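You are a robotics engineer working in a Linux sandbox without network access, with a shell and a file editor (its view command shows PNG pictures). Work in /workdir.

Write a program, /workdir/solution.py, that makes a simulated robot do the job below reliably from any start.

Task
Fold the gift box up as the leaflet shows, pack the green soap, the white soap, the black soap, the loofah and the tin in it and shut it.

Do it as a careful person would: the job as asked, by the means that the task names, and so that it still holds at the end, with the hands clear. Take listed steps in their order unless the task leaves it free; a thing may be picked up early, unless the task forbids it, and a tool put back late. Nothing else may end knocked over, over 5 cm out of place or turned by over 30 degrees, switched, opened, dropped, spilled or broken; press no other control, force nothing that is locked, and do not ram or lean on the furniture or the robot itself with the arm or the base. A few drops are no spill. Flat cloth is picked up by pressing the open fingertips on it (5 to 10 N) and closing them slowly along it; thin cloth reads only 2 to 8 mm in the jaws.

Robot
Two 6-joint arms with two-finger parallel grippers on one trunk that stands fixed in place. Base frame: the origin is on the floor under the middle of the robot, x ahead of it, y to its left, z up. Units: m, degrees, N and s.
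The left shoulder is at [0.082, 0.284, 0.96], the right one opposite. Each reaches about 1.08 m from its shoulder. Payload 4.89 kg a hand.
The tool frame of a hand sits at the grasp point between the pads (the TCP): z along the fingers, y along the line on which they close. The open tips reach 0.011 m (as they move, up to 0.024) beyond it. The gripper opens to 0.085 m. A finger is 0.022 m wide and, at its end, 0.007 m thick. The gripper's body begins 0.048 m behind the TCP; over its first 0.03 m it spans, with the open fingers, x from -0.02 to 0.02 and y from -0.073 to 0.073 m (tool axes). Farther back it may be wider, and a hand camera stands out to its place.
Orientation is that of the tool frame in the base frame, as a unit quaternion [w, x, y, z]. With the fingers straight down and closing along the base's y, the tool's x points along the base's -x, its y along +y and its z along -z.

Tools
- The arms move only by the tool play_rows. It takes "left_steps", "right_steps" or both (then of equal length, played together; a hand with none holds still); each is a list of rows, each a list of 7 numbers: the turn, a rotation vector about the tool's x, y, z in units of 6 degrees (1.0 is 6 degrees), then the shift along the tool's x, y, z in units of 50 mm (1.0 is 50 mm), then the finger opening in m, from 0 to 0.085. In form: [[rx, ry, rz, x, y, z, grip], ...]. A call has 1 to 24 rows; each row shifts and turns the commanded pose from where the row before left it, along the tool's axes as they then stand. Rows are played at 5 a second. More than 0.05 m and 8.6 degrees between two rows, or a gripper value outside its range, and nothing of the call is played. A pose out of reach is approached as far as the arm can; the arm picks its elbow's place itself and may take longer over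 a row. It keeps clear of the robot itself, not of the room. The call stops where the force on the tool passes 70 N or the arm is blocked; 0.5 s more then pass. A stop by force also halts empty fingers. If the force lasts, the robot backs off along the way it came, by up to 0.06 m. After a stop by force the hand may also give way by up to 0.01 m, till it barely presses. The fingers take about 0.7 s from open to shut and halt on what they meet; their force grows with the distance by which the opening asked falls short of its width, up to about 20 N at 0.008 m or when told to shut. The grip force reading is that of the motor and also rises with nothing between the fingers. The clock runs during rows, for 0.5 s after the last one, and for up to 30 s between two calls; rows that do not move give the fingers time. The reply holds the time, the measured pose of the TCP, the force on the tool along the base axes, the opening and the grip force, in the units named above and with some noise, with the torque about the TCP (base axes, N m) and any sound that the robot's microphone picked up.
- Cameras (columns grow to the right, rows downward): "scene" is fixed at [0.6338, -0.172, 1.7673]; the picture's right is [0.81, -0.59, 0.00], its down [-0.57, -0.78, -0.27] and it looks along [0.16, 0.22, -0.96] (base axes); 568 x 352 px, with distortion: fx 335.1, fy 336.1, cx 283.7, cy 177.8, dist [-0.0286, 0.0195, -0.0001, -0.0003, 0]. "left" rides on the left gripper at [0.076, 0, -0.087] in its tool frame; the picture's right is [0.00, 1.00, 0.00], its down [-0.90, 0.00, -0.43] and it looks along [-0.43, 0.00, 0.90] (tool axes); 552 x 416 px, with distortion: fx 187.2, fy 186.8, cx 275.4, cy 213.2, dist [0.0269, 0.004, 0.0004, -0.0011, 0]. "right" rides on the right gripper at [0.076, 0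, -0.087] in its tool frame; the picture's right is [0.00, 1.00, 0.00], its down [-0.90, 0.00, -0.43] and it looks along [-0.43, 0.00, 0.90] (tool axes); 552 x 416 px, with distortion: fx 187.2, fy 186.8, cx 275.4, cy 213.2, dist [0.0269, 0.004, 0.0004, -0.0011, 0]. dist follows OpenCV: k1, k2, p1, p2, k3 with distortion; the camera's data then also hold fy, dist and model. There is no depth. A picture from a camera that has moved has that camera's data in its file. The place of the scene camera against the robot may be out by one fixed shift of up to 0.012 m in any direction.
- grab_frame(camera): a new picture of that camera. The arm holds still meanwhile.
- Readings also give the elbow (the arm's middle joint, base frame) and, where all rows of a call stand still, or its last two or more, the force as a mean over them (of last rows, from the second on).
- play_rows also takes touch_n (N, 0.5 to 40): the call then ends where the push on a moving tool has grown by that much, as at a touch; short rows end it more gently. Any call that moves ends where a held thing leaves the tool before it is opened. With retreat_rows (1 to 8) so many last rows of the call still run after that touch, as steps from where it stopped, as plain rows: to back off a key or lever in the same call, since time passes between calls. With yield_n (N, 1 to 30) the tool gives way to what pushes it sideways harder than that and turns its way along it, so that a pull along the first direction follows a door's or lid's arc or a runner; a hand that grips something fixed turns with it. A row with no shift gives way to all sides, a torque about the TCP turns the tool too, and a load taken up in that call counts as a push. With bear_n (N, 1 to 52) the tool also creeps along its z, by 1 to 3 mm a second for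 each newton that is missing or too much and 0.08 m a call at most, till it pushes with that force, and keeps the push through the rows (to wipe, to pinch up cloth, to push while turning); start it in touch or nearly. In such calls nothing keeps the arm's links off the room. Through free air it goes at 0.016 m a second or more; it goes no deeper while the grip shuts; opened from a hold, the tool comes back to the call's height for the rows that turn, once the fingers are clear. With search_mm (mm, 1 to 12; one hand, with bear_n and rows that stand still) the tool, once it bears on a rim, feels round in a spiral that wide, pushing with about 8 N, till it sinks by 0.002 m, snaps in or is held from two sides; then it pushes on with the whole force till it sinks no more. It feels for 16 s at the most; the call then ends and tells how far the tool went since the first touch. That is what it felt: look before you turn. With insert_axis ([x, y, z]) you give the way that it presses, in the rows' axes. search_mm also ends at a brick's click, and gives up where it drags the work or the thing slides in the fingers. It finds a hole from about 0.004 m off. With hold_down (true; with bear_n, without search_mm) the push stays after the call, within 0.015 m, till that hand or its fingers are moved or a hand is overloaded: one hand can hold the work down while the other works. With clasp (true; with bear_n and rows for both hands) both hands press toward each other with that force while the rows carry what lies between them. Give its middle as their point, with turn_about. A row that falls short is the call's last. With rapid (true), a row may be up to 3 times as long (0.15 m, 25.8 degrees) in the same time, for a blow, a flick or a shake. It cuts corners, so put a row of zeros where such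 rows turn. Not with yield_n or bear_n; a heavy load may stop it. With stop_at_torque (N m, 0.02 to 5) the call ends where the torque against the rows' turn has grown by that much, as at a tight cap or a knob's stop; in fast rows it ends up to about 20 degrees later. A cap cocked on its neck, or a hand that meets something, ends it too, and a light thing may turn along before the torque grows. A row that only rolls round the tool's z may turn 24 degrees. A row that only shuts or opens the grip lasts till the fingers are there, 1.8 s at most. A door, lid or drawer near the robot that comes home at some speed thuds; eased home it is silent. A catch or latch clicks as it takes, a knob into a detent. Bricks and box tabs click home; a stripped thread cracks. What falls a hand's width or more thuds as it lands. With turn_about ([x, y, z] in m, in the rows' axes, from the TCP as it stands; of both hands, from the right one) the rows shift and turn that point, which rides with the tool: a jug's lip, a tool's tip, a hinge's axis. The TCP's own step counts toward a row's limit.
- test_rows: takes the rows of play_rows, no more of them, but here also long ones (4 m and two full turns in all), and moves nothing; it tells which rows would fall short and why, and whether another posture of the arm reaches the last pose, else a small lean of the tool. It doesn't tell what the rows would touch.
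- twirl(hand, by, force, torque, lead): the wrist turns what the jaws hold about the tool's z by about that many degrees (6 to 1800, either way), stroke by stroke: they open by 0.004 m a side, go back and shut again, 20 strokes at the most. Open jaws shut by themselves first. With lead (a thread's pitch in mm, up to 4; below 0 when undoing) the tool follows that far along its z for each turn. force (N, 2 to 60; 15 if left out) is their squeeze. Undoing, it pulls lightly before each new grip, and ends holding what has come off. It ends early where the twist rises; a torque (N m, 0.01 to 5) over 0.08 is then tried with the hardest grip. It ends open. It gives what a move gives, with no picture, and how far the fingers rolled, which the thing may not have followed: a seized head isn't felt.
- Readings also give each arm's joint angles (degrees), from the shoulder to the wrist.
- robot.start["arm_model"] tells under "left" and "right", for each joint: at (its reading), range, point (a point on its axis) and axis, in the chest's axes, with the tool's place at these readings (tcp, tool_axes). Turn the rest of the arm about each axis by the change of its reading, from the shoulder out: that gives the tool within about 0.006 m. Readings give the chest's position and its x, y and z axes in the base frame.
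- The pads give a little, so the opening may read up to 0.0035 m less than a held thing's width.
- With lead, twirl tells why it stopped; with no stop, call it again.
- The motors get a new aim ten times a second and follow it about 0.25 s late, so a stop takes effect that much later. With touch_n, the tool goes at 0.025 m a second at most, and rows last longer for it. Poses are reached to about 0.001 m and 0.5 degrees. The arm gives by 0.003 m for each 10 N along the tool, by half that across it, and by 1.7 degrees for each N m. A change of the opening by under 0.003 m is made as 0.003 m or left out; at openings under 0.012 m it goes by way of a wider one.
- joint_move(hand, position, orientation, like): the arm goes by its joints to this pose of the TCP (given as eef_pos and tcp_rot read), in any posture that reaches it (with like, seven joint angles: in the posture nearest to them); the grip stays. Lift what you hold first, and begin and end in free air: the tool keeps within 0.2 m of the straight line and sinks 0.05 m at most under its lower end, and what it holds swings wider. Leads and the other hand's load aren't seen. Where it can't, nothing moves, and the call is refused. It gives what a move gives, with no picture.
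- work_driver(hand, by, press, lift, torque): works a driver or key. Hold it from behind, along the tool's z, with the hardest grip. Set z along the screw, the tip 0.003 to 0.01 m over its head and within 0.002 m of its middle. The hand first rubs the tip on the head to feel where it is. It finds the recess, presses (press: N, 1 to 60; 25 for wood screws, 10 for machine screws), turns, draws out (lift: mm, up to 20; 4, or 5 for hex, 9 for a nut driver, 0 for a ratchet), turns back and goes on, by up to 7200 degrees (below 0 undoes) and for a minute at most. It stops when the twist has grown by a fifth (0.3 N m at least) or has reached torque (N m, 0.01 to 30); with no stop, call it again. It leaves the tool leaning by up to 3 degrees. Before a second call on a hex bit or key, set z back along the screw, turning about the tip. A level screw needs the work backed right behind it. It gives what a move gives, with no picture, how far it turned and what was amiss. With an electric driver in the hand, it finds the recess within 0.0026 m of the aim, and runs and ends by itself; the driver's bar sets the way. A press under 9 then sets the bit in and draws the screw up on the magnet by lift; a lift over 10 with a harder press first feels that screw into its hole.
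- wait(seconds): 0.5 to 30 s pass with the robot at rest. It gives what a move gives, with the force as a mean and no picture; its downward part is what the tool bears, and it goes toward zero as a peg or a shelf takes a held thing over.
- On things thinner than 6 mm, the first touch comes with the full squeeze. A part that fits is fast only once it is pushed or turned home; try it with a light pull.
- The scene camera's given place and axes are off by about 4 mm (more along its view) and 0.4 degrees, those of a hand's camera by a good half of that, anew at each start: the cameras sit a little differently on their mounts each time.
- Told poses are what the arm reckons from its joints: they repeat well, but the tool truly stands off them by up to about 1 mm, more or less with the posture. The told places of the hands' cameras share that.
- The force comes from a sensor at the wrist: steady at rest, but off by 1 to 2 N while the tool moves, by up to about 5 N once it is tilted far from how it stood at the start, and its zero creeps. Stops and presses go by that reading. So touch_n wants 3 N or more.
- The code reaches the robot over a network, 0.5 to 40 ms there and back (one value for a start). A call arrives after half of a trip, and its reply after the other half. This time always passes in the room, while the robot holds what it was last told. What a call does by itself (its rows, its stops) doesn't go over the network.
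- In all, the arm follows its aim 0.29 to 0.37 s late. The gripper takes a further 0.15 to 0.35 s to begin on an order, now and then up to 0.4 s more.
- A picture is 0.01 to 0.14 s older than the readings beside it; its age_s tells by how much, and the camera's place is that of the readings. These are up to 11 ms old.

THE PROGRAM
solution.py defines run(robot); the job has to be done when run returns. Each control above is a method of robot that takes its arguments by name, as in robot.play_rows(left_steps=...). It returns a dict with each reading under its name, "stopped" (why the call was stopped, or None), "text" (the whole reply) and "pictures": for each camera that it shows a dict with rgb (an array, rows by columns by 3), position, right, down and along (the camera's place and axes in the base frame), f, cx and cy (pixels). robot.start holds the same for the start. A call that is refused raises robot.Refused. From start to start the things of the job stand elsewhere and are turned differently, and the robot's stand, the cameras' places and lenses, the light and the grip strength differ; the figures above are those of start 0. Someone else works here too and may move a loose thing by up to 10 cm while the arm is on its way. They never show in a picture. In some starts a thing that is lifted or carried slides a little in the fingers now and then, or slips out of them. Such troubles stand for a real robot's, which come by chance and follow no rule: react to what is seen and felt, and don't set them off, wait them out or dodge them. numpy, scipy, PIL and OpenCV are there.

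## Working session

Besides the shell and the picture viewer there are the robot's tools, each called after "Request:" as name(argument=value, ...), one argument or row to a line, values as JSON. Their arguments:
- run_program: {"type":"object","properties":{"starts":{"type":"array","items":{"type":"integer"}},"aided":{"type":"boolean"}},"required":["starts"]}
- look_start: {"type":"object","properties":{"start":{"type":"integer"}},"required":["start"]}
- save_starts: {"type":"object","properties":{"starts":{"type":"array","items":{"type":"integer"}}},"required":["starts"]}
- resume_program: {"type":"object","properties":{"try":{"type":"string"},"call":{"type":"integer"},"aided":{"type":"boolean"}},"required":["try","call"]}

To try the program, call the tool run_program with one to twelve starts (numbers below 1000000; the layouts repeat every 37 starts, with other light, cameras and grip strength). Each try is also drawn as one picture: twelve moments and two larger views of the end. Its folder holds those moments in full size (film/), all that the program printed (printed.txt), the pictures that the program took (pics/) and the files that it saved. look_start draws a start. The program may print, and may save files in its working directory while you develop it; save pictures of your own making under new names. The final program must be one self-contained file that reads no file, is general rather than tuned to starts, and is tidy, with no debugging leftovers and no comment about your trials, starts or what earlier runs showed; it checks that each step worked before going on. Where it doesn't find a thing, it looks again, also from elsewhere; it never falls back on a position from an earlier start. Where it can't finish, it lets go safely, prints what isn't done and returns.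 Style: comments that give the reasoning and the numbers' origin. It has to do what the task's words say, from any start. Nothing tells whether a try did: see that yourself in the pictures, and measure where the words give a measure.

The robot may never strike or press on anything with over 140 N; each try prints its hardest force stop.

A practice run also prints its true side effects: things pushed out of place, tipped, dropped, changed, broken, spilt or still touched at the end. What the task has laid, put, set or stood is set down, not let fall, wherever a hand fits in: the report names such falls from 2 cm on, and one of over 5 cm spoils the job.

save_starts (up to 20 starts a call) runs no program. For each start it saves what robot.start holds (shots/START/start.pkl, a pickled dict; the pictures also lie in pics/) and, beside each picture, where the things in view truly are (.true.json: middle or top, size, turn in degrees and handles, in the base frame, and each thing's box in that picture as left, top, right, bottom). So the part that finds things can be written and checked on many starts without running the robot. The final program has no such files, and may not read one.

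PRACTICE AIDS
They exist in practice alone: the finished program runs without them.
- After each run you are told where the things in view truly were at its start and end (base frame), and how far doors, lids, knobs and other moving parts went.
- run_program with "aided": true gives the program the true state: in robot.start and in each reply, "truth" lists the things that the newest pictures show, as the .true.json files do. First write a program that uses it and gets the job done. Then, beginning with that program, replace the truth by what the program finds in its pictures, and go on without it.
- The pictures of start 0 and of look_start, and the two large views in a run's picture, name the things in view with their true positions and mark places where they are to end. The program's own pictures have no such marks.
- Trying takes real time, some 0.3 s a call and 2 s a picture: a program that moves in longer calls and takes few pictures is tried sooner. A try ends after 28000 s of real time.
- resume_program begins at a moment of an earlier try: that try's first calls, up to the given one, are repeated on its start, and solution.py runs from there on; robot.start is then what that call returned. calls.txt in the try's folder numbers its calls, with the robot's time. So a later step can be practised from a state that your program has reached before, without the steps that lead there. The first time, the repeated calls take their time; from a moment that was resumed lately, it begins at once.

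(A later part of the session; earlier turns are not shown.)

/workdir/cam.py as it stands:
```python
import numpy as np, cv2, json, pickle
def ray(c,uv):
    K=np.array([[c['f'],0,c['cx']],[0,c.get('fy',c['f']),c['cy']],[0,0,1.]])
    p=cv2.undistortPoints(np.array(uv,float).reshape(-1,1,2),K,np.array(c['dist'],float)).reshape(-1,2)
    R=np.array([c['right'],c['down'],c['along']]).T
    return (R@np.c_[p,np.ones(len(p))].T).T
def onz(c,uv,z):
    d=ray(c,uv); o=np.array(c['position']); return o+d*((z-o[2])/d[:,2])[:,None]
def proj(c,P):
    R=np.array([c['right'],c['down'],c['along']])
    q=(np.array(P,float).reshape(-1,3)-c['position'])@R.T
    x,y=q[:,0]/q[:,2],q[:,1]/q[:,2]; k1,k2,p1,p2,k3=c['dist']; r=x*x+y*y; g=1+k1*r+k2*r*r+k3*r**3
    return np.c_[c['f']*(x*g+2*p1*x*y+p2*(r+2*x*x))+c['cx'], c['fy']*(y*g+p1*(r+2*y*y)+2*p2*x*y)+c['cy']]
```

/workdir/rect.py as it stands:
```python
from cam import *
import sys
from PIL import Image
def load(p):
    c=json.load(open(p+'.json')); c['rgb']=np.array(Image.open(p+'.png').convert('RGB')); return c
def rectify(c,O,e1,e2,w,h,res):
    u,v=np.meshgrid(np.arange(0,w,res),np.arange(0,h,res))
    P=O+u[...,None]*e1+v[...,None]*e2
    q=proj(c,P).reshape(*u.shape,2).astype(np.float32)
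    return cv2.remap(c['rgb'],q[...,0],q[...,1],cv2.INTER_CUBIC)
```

View /workdir/pics/a.png

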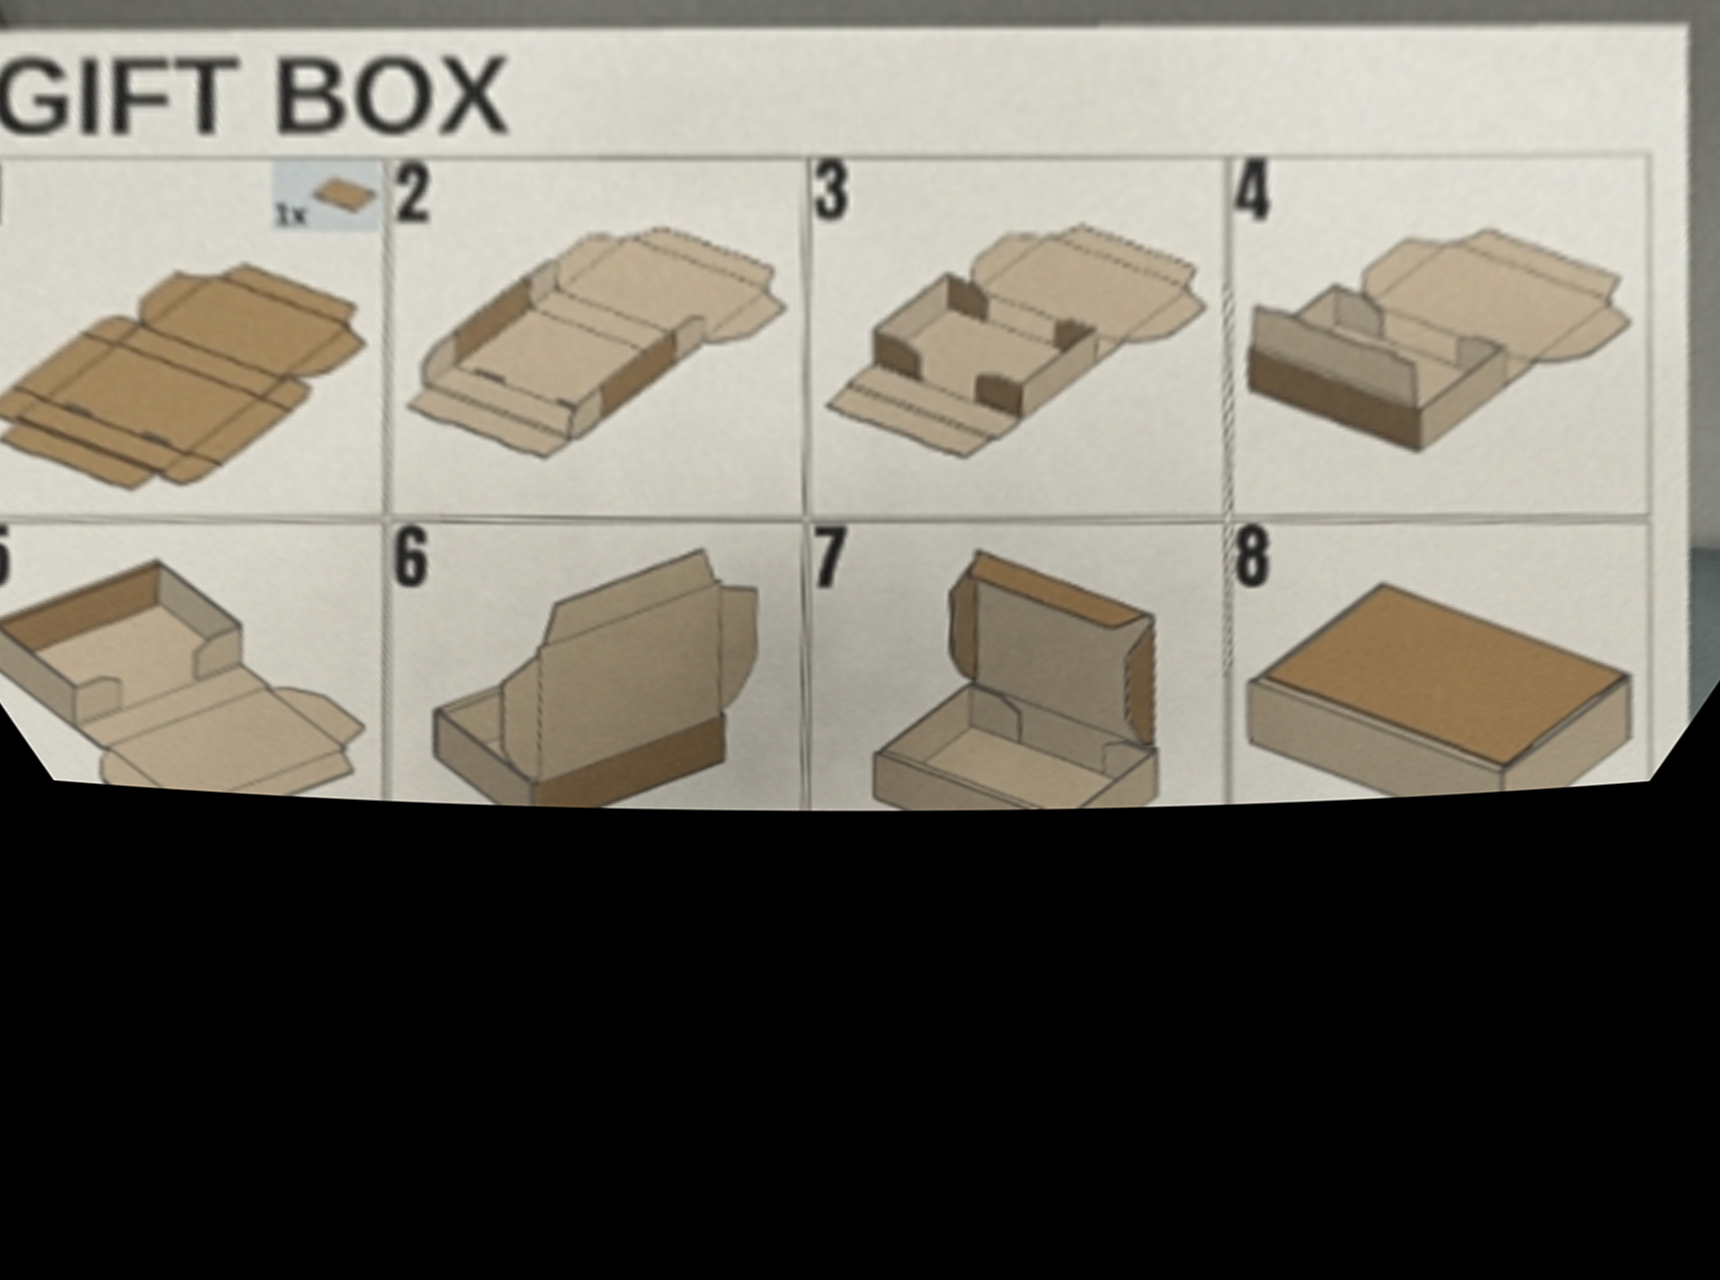

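View /workdir/pics/b.png

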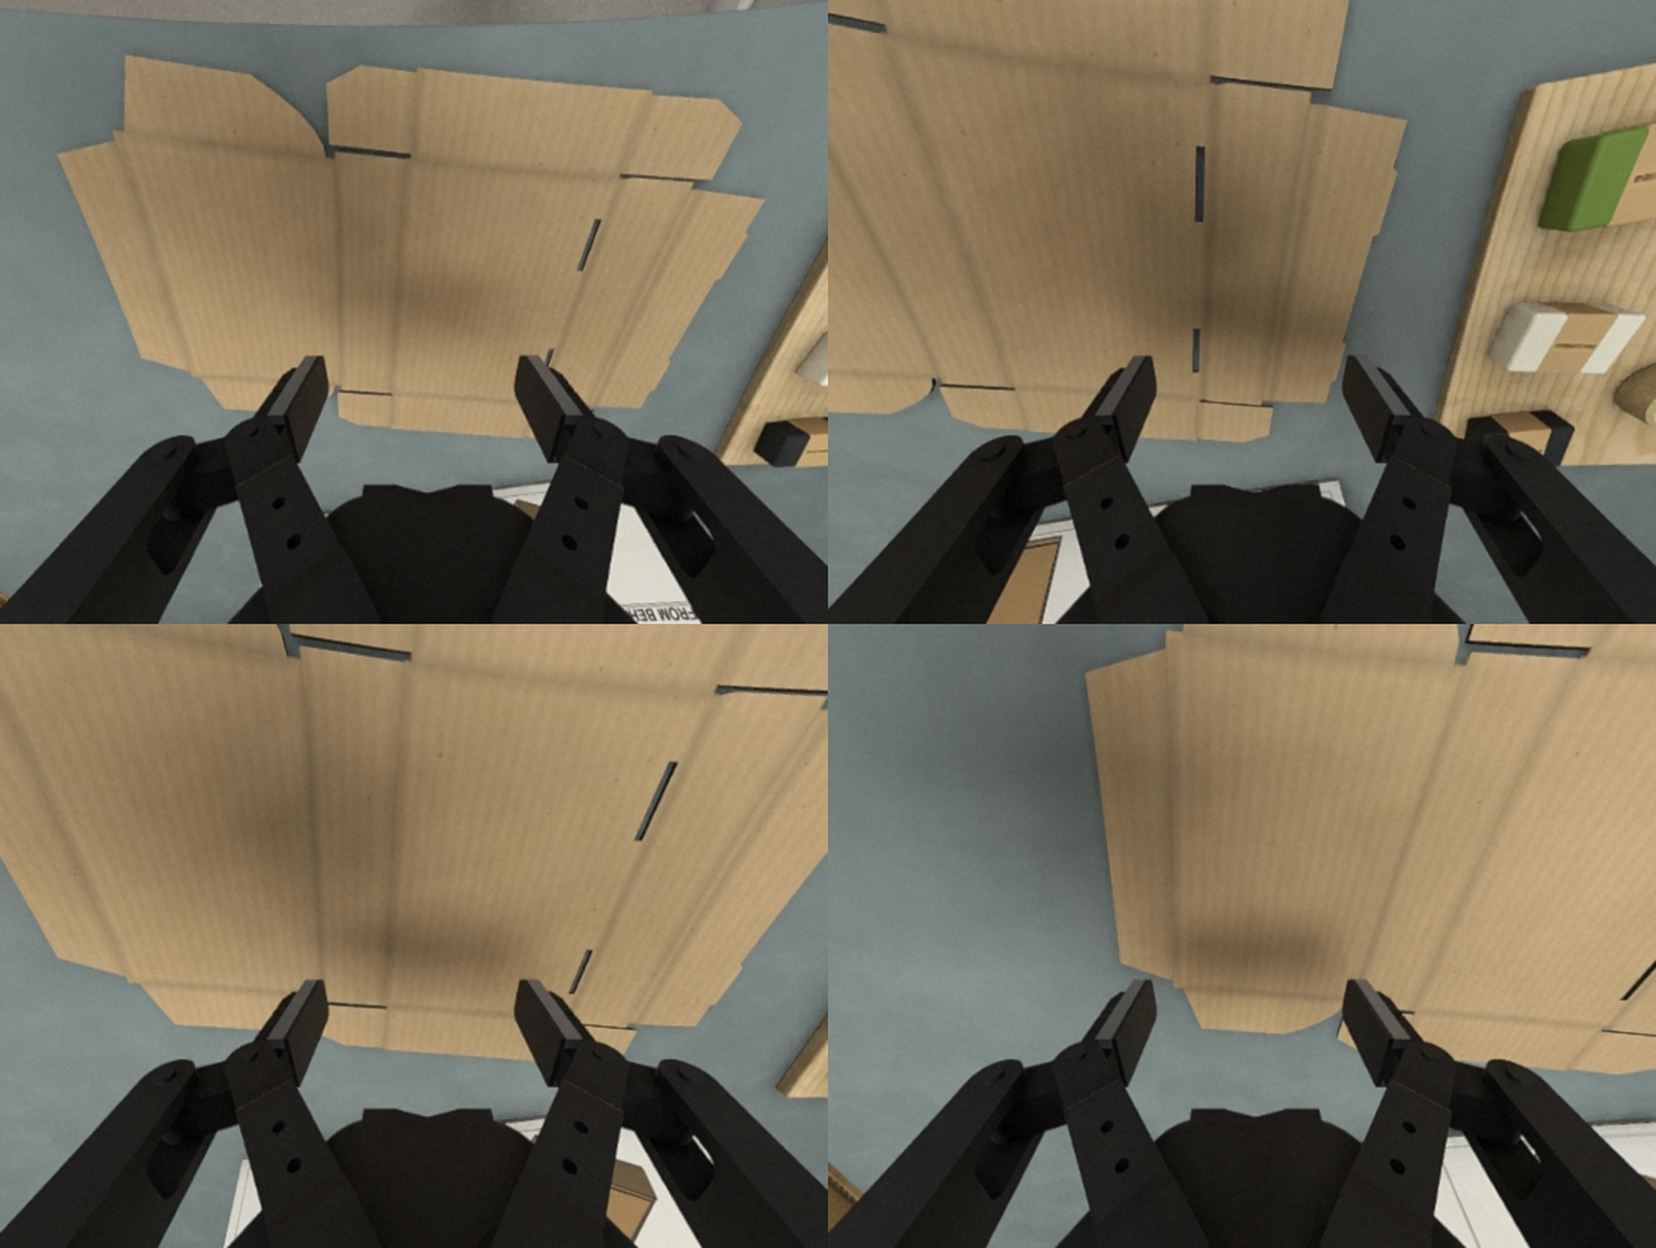

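```bash
cd /workdir; python3 -c "
from rect import *
from PIL import ImageDraw
a=np.radians(-5.45); eu=np.array([np.cos(a),np.sin(a),0]); ev=np.array([-np.sin(a),np.cos(a),0])
C=np.array([.791,-.0455,.743])
c=load('runs/003_start0/pics/002_right')
res=.0003
im=Image.fromarray(rectify(c,C-.32*ev-.16*eu,ev,eu,.52,.32,res))
d=ImageDraw.Draw(im)
for v in np.arange(-.32,.2,.02):
    x=(v+.32)/res; d.line([x,0,x,12],fill='red'); d.text((x+2,12),'%d'%round(v*1000),fill='red')
    for u in np.arange(-.16,.16,.02):
        y=(u+.16)/res; d.ellipse([x-1,y-1,x+1,y+1],fill='red')
for u in np.arange(-.16,.16,.02):
    y=(u+.16)/res; d.line([0,y,12,y],fill='red'); d.text((14,y),'%d'%round(u*1000),fill='red')
im.save('pics/a.png')
"; grep -n "truth" runs/003_start0/printed.txt | cut -c1-100; python3 - <<'E'
import json,glob,numpy as np,collections
acc=collections.defaultdict(list)
for s in range(37):
    T={}
    for f in glob.glob(f'/workdir/shots/{s}/pics/*.true.json'):
        for t in json.load(open(f))['things']: T[t['name']]=t
    b=T['gift box']; C=np.array(b['centre'])
    ax=T['gift box back wall']['axis']; a=np.arctan2(-ax[1],-ax[0])
    R=np.array([[np.cos(a),np.sin(a),0],[-np.sin(a),np.cos(a),0],[0,0,1]])
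    for n,t in T.items():
        if n.startswith('gift box '):
            for k in ('centre','pivot','top'):
                if k in t: acc[n,k].append(R@(np.array(t[k])-C))
            if 'handles' in t: acc[n,'h'].append(R@(np.array(t['handles'][0])-C))
for k in sorted(acc): print(k,len(acc[k]),np.round(np.mean(acc[k],0)*1000,1))
E
```

```text
23:{'stopped': None, 'time_s': 2.3, 'left_eef_pos': [0.5356, 0.3609, 1.0128], 'left_tcp_rot': [-0.00Traceback (most recent call last):
  File "<stdin>", line 8, in <module>
KeyError: 'gift box back wall'
```

View /workdir/pics/a.png

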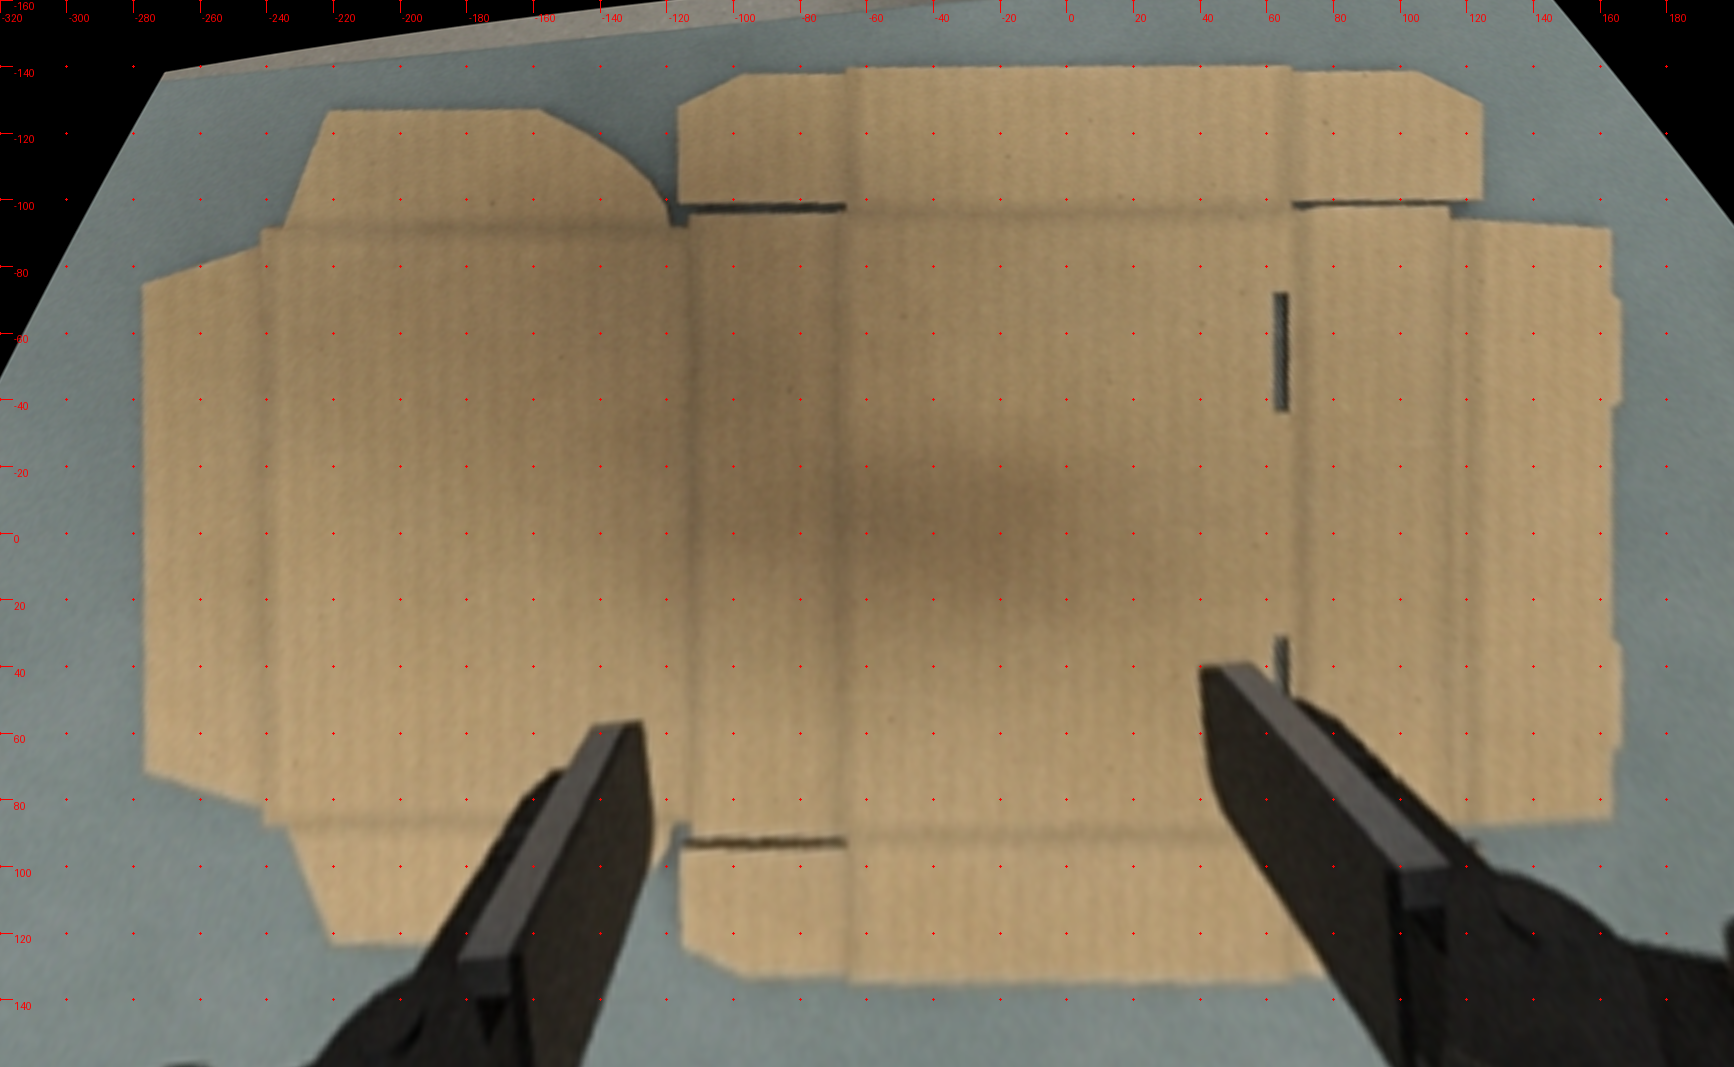

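```bash
cd /workdir; python3 - <<'E'
import json,glob,numpy as np,collections
acc=collections.defaultdict(list)
for s in range(37):
    T={}
    for f in glob.glob(f'/workdir/shots/{s}/pics/*.true.json'):
        for t in json.load(open(f))['things']: T[t['name']]=t
    b=T['gift box']; C=np.array(b['centre'])
    a=np.radians(b['yaw']-180)
    k=[n for n in ('gift box lid flap','gift box lid') if n in T]
    if k:
        d=C-np.array(T[k[0]]['centre']); a=np.arctan2(-d[0],d[1])
    R=np.array([[np.cos(a),np.sin(a),0],[-np.sin(a),np.cos(a),0],[0,0,1]])
    for n,t in T.items():
        if n.startswith('gift box '):
            for k in ('centre','pivot','top'):
                if k in t: acc[n,k].append(R@(np.array(t[k])-C))
            if 'handles' in t: acc[n,'h'].append(R@(np.array(t['handles'][0])-C))
            if 'shut_open' in t: acc[n,'so'].append(np.array(t['shut_open'])/1000)
for k in sorted(acc): print(k,len(acc[k]),np.round(np.mean(acc[k],0)*1000,1))
E
sed -n 23p runs/003_start0/printed.txt | cut -c600-6000
```

```text
('gift box back wall', 'centre') 36 [ -0.1 -94.2   0. ]
('gift box back wall', 'pivot') 36 [ -0.1 -71.6   0. ]
('gift box back wall', 'so') 36 [90.  0.]
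('gift box front wall', 'centre') 22 [-0.3 94.3  0. ]
('gift box front wall', 'pivot') 22 [-0.2 71.6  0. ]
('gift box front wall', 'so') 22 [90.  0.]
('gift box inner wall', 'centre') 11 [  0.2 145.6   0. ]
('gift box inner wall', 'h') 11 [1.000e-01 1.596e+02 0.000e+00]
('gift box inner wall', 'pivot') 11 [1.000e-01 1.233e+02 0.000e+00]
('gift box inner wall', 'so') 11 [90.  0.]
('gift box inside', 'top') 37 [-0.  -1.8  2. ]
('gift box left back ear', 'centre') 2 [118.8 -93.8   0. ]
('gift box left back ear', 'h') 2 [ 109.4 -113.     0. ]
('gift box left back ear', 'pivot') 2 [119.8 -68.6   0. ]
('gift box left back ear', 'so') 2 [90.  0.]
('gift box left front ear', 'centre') 1 [118.9  95.5   0. ]
('gift box left front ear', 'h') 1 [109.8 117.8   0. ]
('gift box left front ear', 'pivot') 1 [119.6  67.4   0. ]
('gift box left front ear', 'so') 1 [90.  0.]
('gift box left lid wing', 'centre') 5 [ 108.6 -186.1    0. ]
('gift box left lid wing', 'h') 5 [ 120.6 -196.5    0. ]
('gift box left lid wing', 'pivot') 5 [  92.  -183.5    0. ]
('gift box left lid wing', 'so') 5 [90.  0.]
('gift box lid', 'centre') 32 [-1.000e-01 -1.833e+02  0.000e+00]
('gift box lid', 'pivot') 32 [  -0.  -116.6    0. ]
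('gift box lid', 'so') 32 [90.  0.]
('gift box lid flap', 'centre') 21 [  -0.  -267.9    0. ]
('gift box lid flap', 'h') 21 [-1.000e-01 -2.786e+02  0.000e+00]
('gift box lid flap', 'pivot') 21 [-2.000e-01 -2.496e+02  0.000e+00]
('gift box lid flap', 'so') 21 [90.  0.]
('gift box right back ear', 'centre') 37 [-118.9  -93.7    0. ]
('gift box right back ear', 'h') 37 [-114.9 -112.7    0. ]
('gift box right back ear', 'pivot') 37 [-119.9  -68.3    0. ]
('gift box right back ear', 'so') 37 [90.  0.]
('gift box right front ear', 'centre') 35 [-119.1   96.8    0. ]
('gift box right front ear', 'h') 35 [-114.8  118.9    0. ]
('gift box right front ear', 'pivot') 35 [-119.8   68.3    0. ]
('gift box right front ear', 'so') 35 [90.  0.]
('gift box right lid wing', 'centre') 37 [-109. -186.    0.]
('gift box right lid wing', 'h') 37 [-121.  -196.2    0. ]
('gift box right lid wing', 'pivot') 37 [ -92.  -183.4    0. ]
('gift box right lid wing', 'so') 37 [90.  0.]
('gift box right side', 'centre') 37 [-1.192e+02 -1.000e-01  0.000e+00]
('gift box right side', 'pivot') 37 [-96.7   0.1   0. ]
('gift box right side', 'so') 37 [90.  0.]
('gift box wall top', 'centre') 16 [-1.000e-01  1.202e+02  0.000e+00]
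('gift box wall top', 'pivot') 16 [-1.000e-01  1.165e+02  0.000e+00]
('gift box wall top', 'so') 16 [90.  0.]
, 47.4, 0.0, 64.4, 111.7, 90.0, 14.3], 'right_elbow': [0.3621, -0.3371, 1.248], "right joints allow a turn about the tool's z of": [160.0, -190.0], 'chest position': [-0.0001, 0.0, 0.9601], 'chest axes': [[1.0, 0.0001, 0.0001], [-0.0001, 1.0, 0.0], [-0.0001, 0.0, 1.0]], 'truth': [{'name': 'gift box', 'centre': [0.791, -0.045, 0.741], 'size': [0.193, 0.143, 0.003], 'yaw': 175.0, 'tilt': 0, 'foot_top_z': [0.74, 0.743]}, {'name': 'green soap', 'centre': [0.744, 0.23, 0.758], 'size': [0.056, 0.04, 0.018], 'yaw': -80.0, 'tilt': 0, 'foot_top_z': [0.749, 0.767]}, {'name': 'gift box inside', 'top': [0.791, -0.047, 0.743], 'size': [0.166, 0.106], 'yaw': 175.0}, {'name': 'white soap', 'centre': [0.831, 0.239, 0.758], 'size': [0.056, 0.04, 0.018], 'yaw': -91.0, 'tilt': 0, 'foot_top_z': [0.749, 0.767]}, {'name': 'black soap', 'centre': [0.919, 0.248, 0.758], 'size': [0.056, 0.04, 0.018], 'yaw': -79.0, 'tilt': 0, 'foot_top_z': [0.749, 0.767]}, {'name': 'loofah', 'centre': [0.873, 0.326, 0.758], 'size': [0.046, 0.046, 0.019], 'yaw': -84.0, 'tilt': 0, 'foot_top_z': [0.749, 0.768]}, {'name': 'tin', 'centre': [0.773, 0.317, 0.758], 'size': [0.039, 0.039, 0.018], 'yaw': -84.0, 'tilt': 0, 'foot_top_z': [0.749, 0.767]}, {'name': 'gift box back wall', 'centre': [0.782, -0.139, 0.741], 'moves': 'turns', 'axis': [-1.0, 0.1, 0.0], 'pivot': [0.784, -0.117, 0.741], 'now': -0.0, 'shut_open': [90.0, 0.0]}, {'name': 'gift box right back ear', 'centre': [0.664, -0.127, 0.741], 'handles': [[0.666, -0.147, 0.741]], 'moves': 'turns', 'axis': [-1.0, 0.1, 0.0], 'pivot': [0.665, -0.102, 0.741], 'now': 0.0, 'shut_open': [90.0, 0.0]}, {'name': 'gift box right side', 'centre': [0.672, -0.034, 0.741],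 'moves': 'turns', 'axis': [0.1, 1.0, 0.0], 'pivot': [0.695, -0.036, 0.741], 'now': 0.0, 'shut_open': [90.0, 0.0]}, {'name': 'gift box lid', 'centre': [0.774, -0.228, 0.741], 'moves': 'turns', 'axis': [-1.0, 0.1, 0.0], 'pivot': [0.78, -0.161, 0.741], 'now': 0.0, 'shut_open': [90.0, 0.0]}, {'name': 'gift box left back ear', 'centre': [0.901, -0.15, 0.741], 'handles': [[0.89, -0.168, 0.741]], 'moves': 'turns', 'axis': [-1.0, 0.1, 0.0], 'pivot': [0.904, -0.125, 0.741], 'now': 0.0, 'shut_open': [90.0, 0.0]}, {'name': 'gift box left side', 'centre': [0.91, -0.057, 0.741], 'moves': 'turns', 'axis': [-0.1, -1.0, 0.0], 'pivot': [0.887, -0.055, 0.741], 'now': 0.0, 'shut_open': [90.0, 0.0]}, {'name': 'gift box front wall', 'centre': [0.8, 0.048, 0.741], 'moves': 'turns', 'axis': [1.0, -0.1, 0.0], 'pivot': [0.798, 0.026, 0.741], 'now': -0.0, 'shut_open': [90.0, 0.0]}, {'name': 'gift box right lid wing', 'centre': [0.665, -0.22, 0.741], 'handles': [[0.652, -0.229, 0.741]], 'moves': 'turns', 'axis': [0.1, 1.0, 0.0], 'pivot': [0.682, -0.219, 0.741], 'now': 0.0, 'shut_open': [90.0, 0.0]}, {'name': 'gift box left lid wing', 'centre': [0.882, -0.241, 0.741], 'handles': [[0.893, -0.252, 0.741]], 'moves': 'turns', 'axis': [-0.1, -1.0, 0.0], 'pivot': [0.865, -0.237, 0.741], 'now': 0.0, 'shut_open': [90.0, 0.0]}]}
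```

```bash
cd /workdir; mkdir -p dev; cat > dev/lib0.py <<'E'
import numpy as np, json, time
from scipy.spatial.transform import Rotation as Rot
np.set_printoptions(suppress=True,precision=4,linewidth=200)
def quatR(q): return Rot.from_quat([q[1],q[2],q[3],q[0]]).as_matrix()
DOWN=np.array([[-1,0,0],[0,1,0],[0,0,-1.]])
def Rz(a): return Rot.from_euler('z',a,degrees=True).as_matrix()
def Ry(a): return Rot.from_euler('y',a,degrees=True).as_matrix()
def Rx(a): return Rot.from_euler('x',a,degrees=True).as_matrix()
def tipz(w):
    c=(w/2-.0057)/.0575
    return .011+.0575*np.sqrt(1-c*c)-.044
class Rig:
    def __init__(s,robot):
        s.r=robot; s.last=dict(robot.start)
        s.g={h:(.085 if s.last[h+'_grip_width']>.08 else 0. if s.last[h+'_grip_width']<.002 else s.last[h+'_grip_width']) for h in('left','right')}
        s.cmd={h:s.pose(h) for h in s.g}; s.T={}; s.note(robot.start)
    def note(s,o):
        s.last.update(o)
        for t in o.get('truth',[]): s.T[t['name'].replace('gift box ','')]=t
        s.seen=[t['name'].replace('gift box ','') for t in o.get('truth',[])]
        return o
    def pose(s,h): return np.array(s.last[h+'_eef_pos']),quatR(s.last[h+'_tcp_rot'])
    def force(s,h): return np.array(s.last[h+'_contact_force'])
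    def sync(s,h): s.cmd[h]=s.pose(h)
    def play(s,ways,step=.04,turn=8,rest=0,**k):
        rows={h:[] for h in ways}
        for i in range(max(map(len,ways.values()))):
            seg={}; n=1
            for h,w in ways.items():
                p,R,g=w[min(i,len(w)-1)]; p0,R0=s.cmd[h]
                rv=Rot.from_matrix(R0.T@R).as_rotvec(); seg[h]=(p0,R0,np.array(p,float),rv,s.g[h],s.g[h] if g is None else g)
                n=int(max(n,np.ceil(np.linalg.norm(p-p0)/step-1e-6),np.ceil(np.degrees(np.linalg.norm(rv))/turn-1e-6)))
            for h,(p0,R0,p,rv,g0,g) in seg.items():
                for j in range(n):
                    Rj=R0@Rot.from_rotvec(rv*j/n).as_matrix()
                    rows[h].append([*(np.degrees(rv)/6/n),*(Rj.T@(p-p0)/n/.05),g])
                s.cmd[h]=(p,R0@Rot.from_rotvec(rv).as_matrix()); s.g[h]=g
        for h in rows: rows[h]+=[[0]*6+[s.g[h]]]*rest
        N=len(next(iter(rows.values())))
        for i in range(0,N,24):
            o=s.note(s.r.play_rows(**{h+'_steps':[[float(x) for x in r] for r in rr[i:i+24]] for h,rr in rows.items()},**k))
            ex=[l for l in o['text'].split('\n') if not l.startswith(('time_s','left_','right_','chest','left joints','right joints'))]
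            if ex: print('   !!',ex)
            if o['stopped']:
                for h in rows: s.sync(h)
                break
        if 'bear_n' in k or 'yield_n' in k:
            for h in rows: s.sync(h)
        return o
    def move(s,h,p,R=None,g=None,**k):
        return s.play({h:[(np.array(p,float),s.cmd[h][1] if R is None else R,g)]},**k)
    def shift(s,h,d,**k): return s.move(h,s.cmd[h][0]+np.array(d),**k)
    def grab(s,c): return s.note(s.r.grab_frame(camera=c))
    def wait(s,t): return s.note(s.r.wait(seconds=t))
    def angles(s):
        ab=lambda n:''.join(w[0] for w in n.split()).upper() if n!='lid' else 'LID'
        return ' '.join('%s=%.0f'%(ab(n),s.T[n]['now']) for n in sorted(s.seen) if 'now' in s.T[n])
    def show(s,tag,*hs):
        out='%-10s t=%.1f'%(tag,s.last['time_s'])
        for h in hs:
            p,R=s.pose(h)
            out+=' %s p=%s e=%s F=%s w=%.1f'%(h[0],np.round(s.tipbox(h),1),np.round((p-s.cmd[h][0])*1000,1),np.round(s.Rb.T@s.force(h),1),s.last[h+'_grip_width']*1000)
        b=s.T.get('gift box')
        print(out,'|',s.angles(),'| box',b['centre'],b['yaw'],b['tilt'])
    def frame(s,C,a): s.C=np.array([C[0],C[1],.740]); s.Rb=Rz(a)
    def trueframe(s):
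        b=s.T['gift box']; a=b['yaw']-180
        if 'lid' in s.seen and abs(s.T['back wall']['now'])<3:
            d=np.array(b['centre'])-s.T['lid']['centre']; a=np.degrees(np.arctan2(-d[0],d[1]))
        s.frame(b['centre'],a)
    def tipbox(s,h):
        p,R=s.pose(h); return s.Rb.T@(p+R[:,2]*tipz(s.last[h+'_grip_width'])-s.C)*1000
    def at(s,q,R,g=0.,off=(0,0,0)):
        "pose that puts the tool point (tip + off, mm) at q (box mm); R in the box frame"
        Rw=s.Rb@R
        return (s.C+s.Rb@np.array(q,float)/1000-Rw@(np.array(off)/1000+[0,0,tipz(g)]),Rw,g)
    def go(s,h,*ws,**k): return s.play({h:list(ws)},**k)
E
cat > dev/e1.py <<'E'
def run(robot):
    t0=time.time()
    b=Rig(robot); b.trueframe()
    RL=Rx(-25)@Ry(-15)@DOWN
    RR=Rx(10)@DOWN
    b.play({'left':[b.at([20,40,120],RL),b.at([20,40,20],RL)],'right':[b.at([-165,-20,120],RR),b.at([-165,-20,30],RR)]},rest=2)
    b.show('start','left','right')
    o=b.go('left',b.at([20,40,-5],RL),touch_n=3,step=.003); b.show('touch','left')
    b.wait(.5); b.show('wait','left')
    b.shift('left',[0,0,.01],rest=2); b.show('up10','left')
    b.sync('left')
    o=b.go('left',b.at([20,40,-5],RL),touch_n=3,step=.003); b.show('touch','left')
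    b.shift('left',[0,0,-.002],rest=2); b.show('dn2','left')
    b.shift('left',[0,0,-.002],rest=2); b.show('dn2','left')
    b.grab('scene'); b.grab('left')
    b.go('right',b.at([-165,-20,1.5],RR),step=.01,rest=2); b.show('low','right','left')
    b.grab('right')
    b.go('right',b.at([-148,-20,1.5],RR),touch_n=3,step=.001); b.show('edge','right','left')
    b.wait(.5); b.show('wait','right','left')
    q=b.tipbox('right')
    for a in (5,10,15,20,30,40,50,60):
        r=np.radians(a)
        b.go('right',b.at([q[0]+44*(1-np.cos(r))+.5,q[1],q[2]+44*np.sin(r)],RR),step=.003); b.show('arc%d'%a,'right','left')
    b.grab('right')
    print(time.time()-t0)
E
cat dev/lib0.py dev/e1.py > solution.py
```

```text
(no output)
```

Request:
run_program(
  starts=[0],
  aided=true,
)

```text
start 0: the program ran to its end; ended at 28 s after 22 calls; force stops 0; side effects: gift box is still touched; picture: runs/004_start0/film.png
truly, at the start (base frame, m): gift box middle [0.791, -0.045, 0.741], turned 175.0 degrees; green soap middle [0.744, 0.23, 0.758], turned -80.0 degrees; gift box inside top [0.791, -0.047, 0.743], turned 175.0 degrees; white soap middle [0.831, 0.239, 0.758], turned -91.0 degrees; black soap middle [0.919, 0.248, 0.758], turned -79.0 degrees; loofah middle [0.873, 0.326, 0.758], turned -84.0 degrees; tin middle [0.773, 0.317, 0.758], turned -84.0 degrees; gift box right back ear middle [0.664, -0.127, 0.741], turned to 0.0 degrees (shut 90.0, open 0.0); gift box right lid wing middle [0.665, -0.22, 0.741], turned to 0.0 degrees (shut 90.0, open 0.0); gift box right side middle [0.672, -0.034, 0.741], turned to 0.0 degrees (shut 90.0, open 0.0); goods board middle [0.827, 0.277, 0.744], turned -84.0 degrees; gift box back wall middle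 [0.782, -0.139, 0.741], turned to -0.0 degrees (shut 90.0, open 0.0); gift box right front ear middle [0.682, 0.062, 0.741], turned to -0.0 degrees (shut 90.0, open 0.0); gift box lid middle [0.774, -0.228, 0.741], turned to 0.0 degrees (shut 90.0, open 0.0); gift box lid flap middle [0.766, -0.312, 0.741], turned to 0.0 degrees (shut 90.0, open 0.0)
truly, at the end (base frame, m): gift box middle [0.792, -0.046, 0.741], turned 175.0 degrees; green soap middle [0.744, 0.23, 0.758], turned -80.0 degrees; gift box inside top [0.792, -0.047, 0.743], turned 175.0 degrees; white soap middle [0.831, 0.239, 0.758], turned -91.0 degrees; black soap middle [0.919, 0.248, 0.758], turned -79.0 degrees; loofah middle [0.873, 0.326, 0.758], turned -84.0 degrees; tin middle [0.773, 0.317, 0.758], turned -84.0 degrees; gift box front wall middle [0.8, 0.048, 0.742], turned to 0.0 degrees (shut 90.0, open 0.0); gift box right side middle [0.674, -0.036, 0.742], turned to 0.0 degrees (shut 90.0, open 0.0); gift box wall top middle [0.802, 0.074, 0.742], turned to -0.0 degrees (shut 90.0, open 0.0); gift box right back ear middle [0.666, -0.129, 0.742], turned to 0.0 degrees (shut 90.0, open 0.0); gift box inner wall middle [0.805, 0.1, 0.742], turned to -0.0 degrees (shut 90.0, open 0.0); gift box left front ear middle [0.919, 0.041, 0.742], turned to 0.0 degrees (shut 90.0, open 0.0); gift box left side middle [0.911, -0.055, 0.742], turned to 0.0 degrees (shut 90.0, open 0.0); gift box right front ear middle [0.682, 0.061, 0.742], turned to 0.0 degrees (shut 90.0, open 0.0); gift box back wall middle [0.785, -0.139, 0.741], turned to -0.0 degrees (shut 90.0, open 0.0)
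truly, parts that move: gift box right back ear turns from 90 (shut) to 0 (open) degrees: 0 at the start, 0 to 0 on the way, 0 at the end; gift box right lid wing turns from 90 (shut) to 0 (open) degrees: 0 at the start, 0 to 0 on the way, 0 at the end; gift box right side turns from 90 (shut) to 0 (open) degrees: 0 at the start, 0 to 0 on the way, 0 at the end; gift box back wall turns from 90 (shut) to 0 (open) degrees: -0 at the start, -0 to -0 on the way, -0 at the end; gift box right front ear turns from 90 (shut) to 0 (open) degrees: -0 at the start, -0 to -0 on the way, 0 at the end; gift box lid turns from 90 (shut) to 0 (open) degrees: 0 at the start, 0 to 0 on the way, 0 at the end; gift box lid flap turns from 90 (shut) to 0 (open) degrees: 0 at the start, 0 to 0 on the way, 0 at the end; gift box front wall turns from 90 (shut) to 0 (open) degrees: -0 at the start, -0 to -0 on the way, 0 at the end
the commanded pose now lies on the row's line, as far along as the tool got"]
edge       t=17.9 r p=[-151.2  -19.5    1.8] e=[0. 0. 0.] F=[-0.3  0.3  0.1] w=0.0 l p=[20.5 40.8  6.2] e=[0.9 0.1 3.8] F=[-0.2  0.3  3.8] w=0.0 | BW=-0 FW=0 IW=-0 LFE=0 LS=0 RBE=0 RFE=0 RS=0 WT=-0 | box [0.793, -0.046, 0.742] 175.0 0
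wait       t=18.9 r p=[-151.4  -19.4    1.7] e=[-0.2  0.1 -0.1] F=[-0.1  0.2  0.1] w=0.0 l p=[20.4 40.8  6.2] e=[0.8 0.1 3.8] F=[-0.5 -0.1  4.2] w=0.0 | BW=-0 FW=0 IW=-0 LFE=0 LS=0 RBE=0 RFE=0 RS=0 WT=-0 | box [0.793, -0.046, 0.741] 175.0 0
arc5       t=19.9 r p=[-151.2  -19.5    4.9] e=[-0.5 -0.  -0.6] F=[-0.5  0.4 -0.1] w=0.0 l p=[20.4 40.8  6.2] e=[0.8 0.1 3.8] F=[-0.6  0.2  4.2] w=0.0 | BW=-0 FW=0 IW=-0 LFE=0 LS=0 RBE=0 RFE=0 RS=0 WT=-0 | box [0.793, -0.046, 0.741] 175.0 0
arc10      t=20.9 r p=[-149.8  -19.1    8.8] e=[ 0.4  0.3 -0.5] F=[-0.4  0.4 -0.8] w=0.0 l p=[20.3 40.9  6.2] e=[0.7 0.2 3.8] F=[-0.5 -0.   4.3] w=0.0 | BW=-0 FW=0 IW=-0 LFE=0 LS=0 RBE=0 RFE=0 RS=0 WT=-0 | box [0.792, -0.046, 0.741] 175.0 0
arc15      t=22.0 r p=[-149.4  -19.5   12.2] e=[ 0.  -0.  -0.8] F=[ 0.1  0.8 -0.2] w=0.0 l p=[20.3 40.9  6.2] e=[0.7 0.2 3.8] F=[-0.8  0.1  4.5] w=0.0 | BW=-0 FW=0 IW=-0 LFE=0 LS=0 RBE=0 RFE=0 RS=0 WT=-0 | box [0.792, -0.046, 0.741] 175.0 0
arc20      t=23.0 r p=[-147.9  -19.3   15.6] e=[ 0.4  0.1 -1. ] F=[-0.6  0.3 -0.2] w=0.0 l p=[20.3 40.9  6.2] e=[0.7 0.2 3.8] F=[-0.9  0.   4.6] w=0.0 | BW=-0 FW=0 IW=-0 LFE=0 LS=0 RBE=0 RFE=0 RS=0 WT=-0 | box [0.792, -0.046, 0.741] 175.0 0
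arc30      t=24.2 r p=[-145.   -18.9   22.9] e=[ 0.   0.5 -0.8] F=[-0.1  0.1  0.1] w=0.0 l p=[20.3 40.9  6.2] e=[0.7 0.2 3.8] F=[-0.6 -0.2  4.6] w=0.0 | BW=-0 FW=0 IW=-0 LFE=0 LS=0 RBE=0 RFE=0 RS=0 WT=-0 | box [0.792, -0.046, 0.741] 175.0 0
arc40      t=25.5 r p=[-140.5  -19.6   29.1] e=[ 0.1 -0.2 -0.9] F=[-0.6  0.6  0. ] w=0.0 l p=[20.3 40.9  6.2] e=[0.7 0.2 3.8] F=[-1.1  0.1  4.4] w=0.0 | BW=-0 FW=0 IW=-0 LFE=0 LS=0 RBE=0 RFE=0 RS=0 WT=-0 | box [0.792, -0.046, 0.741] 175.0 0
arc50      t=26.7 r p=[-135.   -19.5   35.1] e=[ 0.2 -0.1 -0.2] F=[-0.5  0.2  0.2] w=0.0 l p=[20.3 40.9  6.2] e=[0.7 0.2 3.8] F=[-1.3 -0.3  4.7] w=0.0 | BW=-0 FW=0 IW=-0 LFE=0 LS=0 RBE=0 RFE=0 RS=0 WT=-0 | box [0.792, -0.046, 0.741] 175.0 0
arc60      t=27.9 r p=[-129.   -19.2   39.1] e=[-0.1  0.2 -0.7] F=[ 0.4 -0.3  0. ] w=0.0 l p=[20.3 40.9  6.2] e=[0.7 0.2 3.8] F=[-0.9 -0.1  4.5] w=0.0 | BW=-0 FW=0 IW=-0 LFE=0 LS=0 RBE=0 RFE=0 RS=0 WT=-0 | box [0.792, -0.046, 0.741] 175.0 0
30.41637372970581
```

```bash
cd /workdir; cat $(ls -d runs/* | tail -1)/printed.txt
```

```text
start      t=4.1 l p=[20.2 40.5 19.6] e=[ 0.2  0.5 -0.4] F=[-1.5  1.1  2.5] w=0.0 r p=[-164.6  -19.4   29.6] e=[ 0.4  0.5 -0.4] F=[0.2 0.7 0.3] w=0.0 | BW=-0 FW=-0 IW=0 LFE=-0 LS=0 RBE=0 RFE=-0 RS=0 WT=-0 | box [0.791, -0.045, 0.741] 175.0 0
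   !! ["stopped in row 7 (left hand): the force on the tool changed by as much as was asked; the commanded pose now lies on the row's line, as far along as the tool got"]
touch      t=6.0 l p=[20.1 40.5  6.4] e=[0. 0. 0.] F=[-1.8  0.3  4.2] w=0.0 | BW=-0 FW=0 IW=-0 LFE=0 LS=0 RBE=0 RFE=0 RS=0 WT=-0 | box [0.791, -0.045, 0.741] 175.0 0
wait       t=7.1 l p=[20.1 40.5  6.5] e=[0.  0.  0.1] F=[-1.9  0.7  4.2] w=0.0 | BW=-0 FW=0 IW=-0 LFE=0 LS=0 RBE=0 RFE=0 RS=0 WT=-0 | box [0.791, -0.045, 0.741] 175.0 0
up10       t=8.3 l p=[19.9 40.4 15.3] e=[-0.2 -0.1 -1.1] F=[-1.7  0.9  2.2] w=0.0 | BW=-0 FW=0 IW=-0 LFE=0 LS=0 RBE=0 RFE=0 RS=0 WT=-0 | box [0.791, -0.045, 0.742] 175.0 0
   !! ["stopped in row 5 (left hand): the force on the tool changed by as much as was asked; the commanded pose now lies on the row's line, as far along as the tool got"]
touch      t=9.9 l p=[19.6 40.7  6.4] e=[0. 0. 0.] F=[-1.3  0.8  3.2] w=0.0 | BW=-0 FW=0 IW=-0 LFE=0 LS=0 RBE=0 RFE=0 RS=0 WT=-0 | box [0.791, -0.045, 0.741] 175.0 0
dn2        t=11.1 l p=[19.6 40.6  5.9] e=[-0.1  0.   1.5] F=[-2.1  0.6  5.8] w=0.0 | BW=-0 FW=0 IW=-0 LFE=0 LS=0 RBE=0 RFE=0 RS=0 WT=-0 | box [0.791, -0.045, 0.741] 175.0 0
dn2        t=12.3 l p=[19.6 40.7  5.6] e=[0.  0.1 3.2] F=[-2.9  0.5  8.4] w=0.0 | BW=-0 FW=0 IW=-0 LFE=0 LS=0 RBE=0 RFE=0 RS=0 WT=-0 | box [0.791, -0.045, 0.741] 175.0 0
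low        t=14.0 r p=[-165.3  -19.5    1.4] e=[-0.3  0.5 -0. ] F=[-0.2  0.6  0.5] w=0.0 l p=[19.7 40.7  5.6] e=[0.1 0.1 3.2] F=[-2.4  1.1  8.1] w=0.0 | BW=-0 FW=0 IW=-0 LFE=0 LS=0 RBE=0 RFE=0 RS=0 WT=-0 | box [0.791, -0.045, 0.741] 175.0 0
   !! ["stopped in row 17 (right hand): the force on the tool changed by as much as was asked; the commanded pose now lies on the row's line, as far along as the tool got"]
edge       t=17.9 r p=[-151.2  -19.5    1.8] e=[0. 0. 0.] F=[-0.3  0.3  0.1] w=0.0 l p=[20.5 40.8  6.2] e=[0.9 0.1 3.8] F=[-0.2  0.3  3.8] w=0.0 | BW=-0 FW=0 IW=-0 LFE=0 LS=0 RBE=0 RFE=0 RS=0 WT=-0 | box [0.793, -0.046, 0.742] 175.0 0
wait       t=18.9 r p=[-151.4  -19.4    1.7] e=[-0.2  0.1 -0.1] F=[-0.1  0.2  0.1] w=0.0 l p=[20.4 40.8  6.2] e=[0.8 0.1 3.8] F=[-0.5 -0.1  4.2] w=0.0 | BW=-0 FW=0 IW=-0 LFE=0 LS=0 RBE=0 RFE=0 RS=0 WT=-0 | box [0.793, -0.046, 0.741] 175.0 0
arc5       t=19.9 r p=[-151.2  -19.5    4.9] e=[-0.5 -0.  -0.6] F=[-0.5  0.4 -0.1] w=0.0 l p=[20.4 40.8  6.2] e=[0.8 0.1 3.8] F=[-0.6  0.2  4.2] w=0.0 | BW=-0 FW=0 IW=-0 LFE=0 LS=0 RBE=0 RFE=0 RS=0 WT=-0 | box [0.793, -0.046, 0.741] 175.0 0
arc10      t=20.9 r p=[-149.8  -19.1    8.8] e=[ 0.4  0.3 -0.5] F=[-0.4  0.4 -0.8] w=0.0 l p=[20.3 40.9  6.2] e=[0.7 0.2 3.8] F=[-0.5 -0.   4.3] w=0.0 | BW=-0 FW=0 IW=-0 LFE=0 LS=0 RBE=0 RFE=0 RS=0 WT=-0 | box [0.792, -0.046, 0.741] 175.0 0
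arc15      t=22.0 r p=[-149.4  -19.5   12.2] e=[ 0.  -0.  -0.8] F=[ 0.1  0.8 -0.2] w=0.0 l p=[20.3 40.9  6.2] e=[0.7 0.2 3.8] F=[-0.8  0.1  4.5] w=0.0 | BW=-0 FW=0 IW=-0 LFE=0 LS=0 RBE=0 RFE=0 RS=0 WT=-0 | box [0.792, -0.046, 0.741] 175.0 0
arc20      t=23.0 r p=[-147.9  -19.3   15.6] e=[ 0.4  0.1 -1. ] F=[-0.6  0.3 -0.2] w=0.0 l p=[20.3 40.9  6.2] e=[0.7 0.2 3.8] F=[-0.9  0.   4.6] w=0.0 | BW=-0 FW=0 IW=-0 LFE=0 LS=0 RBE=0 RFE=0 RS=0 WT=-0 | box [0.792, -0.046, 0.741] 175.0 0
arc30      t=24.2 r p=[-145.   -18.9   22.9] e=[ 0.   0.5 -0.8] F=[-0.1  0.1  0.1] w=0.0 l p=[20.3 40.9  6.2] e=[0.7 0.2 3.8] F=[-0.6 -0.2  4.6] w=0.0 | BW=-0 FW=0 IW=-0 LFE=0 LS=0 RBE=0 RFE=0 RS=0 WT=-0 | box [0.792, -0.046, 0.741] 175.0 0
arc40      t=25.5 r p=[-140.5  -19.6   29.1] e=[ 0.1 -0.2 -0.9] F=[-0.6  0.6  0. ] w=0.0 l p=[20.3 40.9  6.2] e=[0.7 0.2 3.8] F=[-1.1  0.1  4.4] w=0.0 | BW=-0 FW=0 IW=-0 LFE=0 LS=0 RBE=0 RFE=0 RS=0 WT=-0 | box [0.792, -0.046, 0.741] 175.0 0
arc50      t=26.7 r p=[-135.   -19.5   35.1] e=[ 0.2 -0.1 -0.2] F=[-0.5  0.2  0.2] w=0.0 l p=[20.3 40.9  6.2] e=[0.7 0.2 3.8] F=[-1.3 -0.3  4.7] w=0.0 | BW=-0 FW=0 IW=-0 LFE=0 LS=0 RBE=0 RFE=0 RS=0 WT=-0 | box [0.792, -0.046, 0.741] 175.0 0
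arc60      t=27.9 r p=[-129.   -19.2   39.1] e=[-0.1  0.2 -0.7] F=[ 0.4 -0.3  0. ] w=0.0 l p=[20.3 40.9  6.2] e=[0.7 0.2 3.8] F=[-0.9 -0.1  4.5] w=0.0 | BW=-0 FW=0 IW=-0 LFE=0 LS=0 RBE=0 RFE=0 RS=0 WT=-0 | box [0.792, -0.046, 0.741] 175.0 0
30.41637372970581
```

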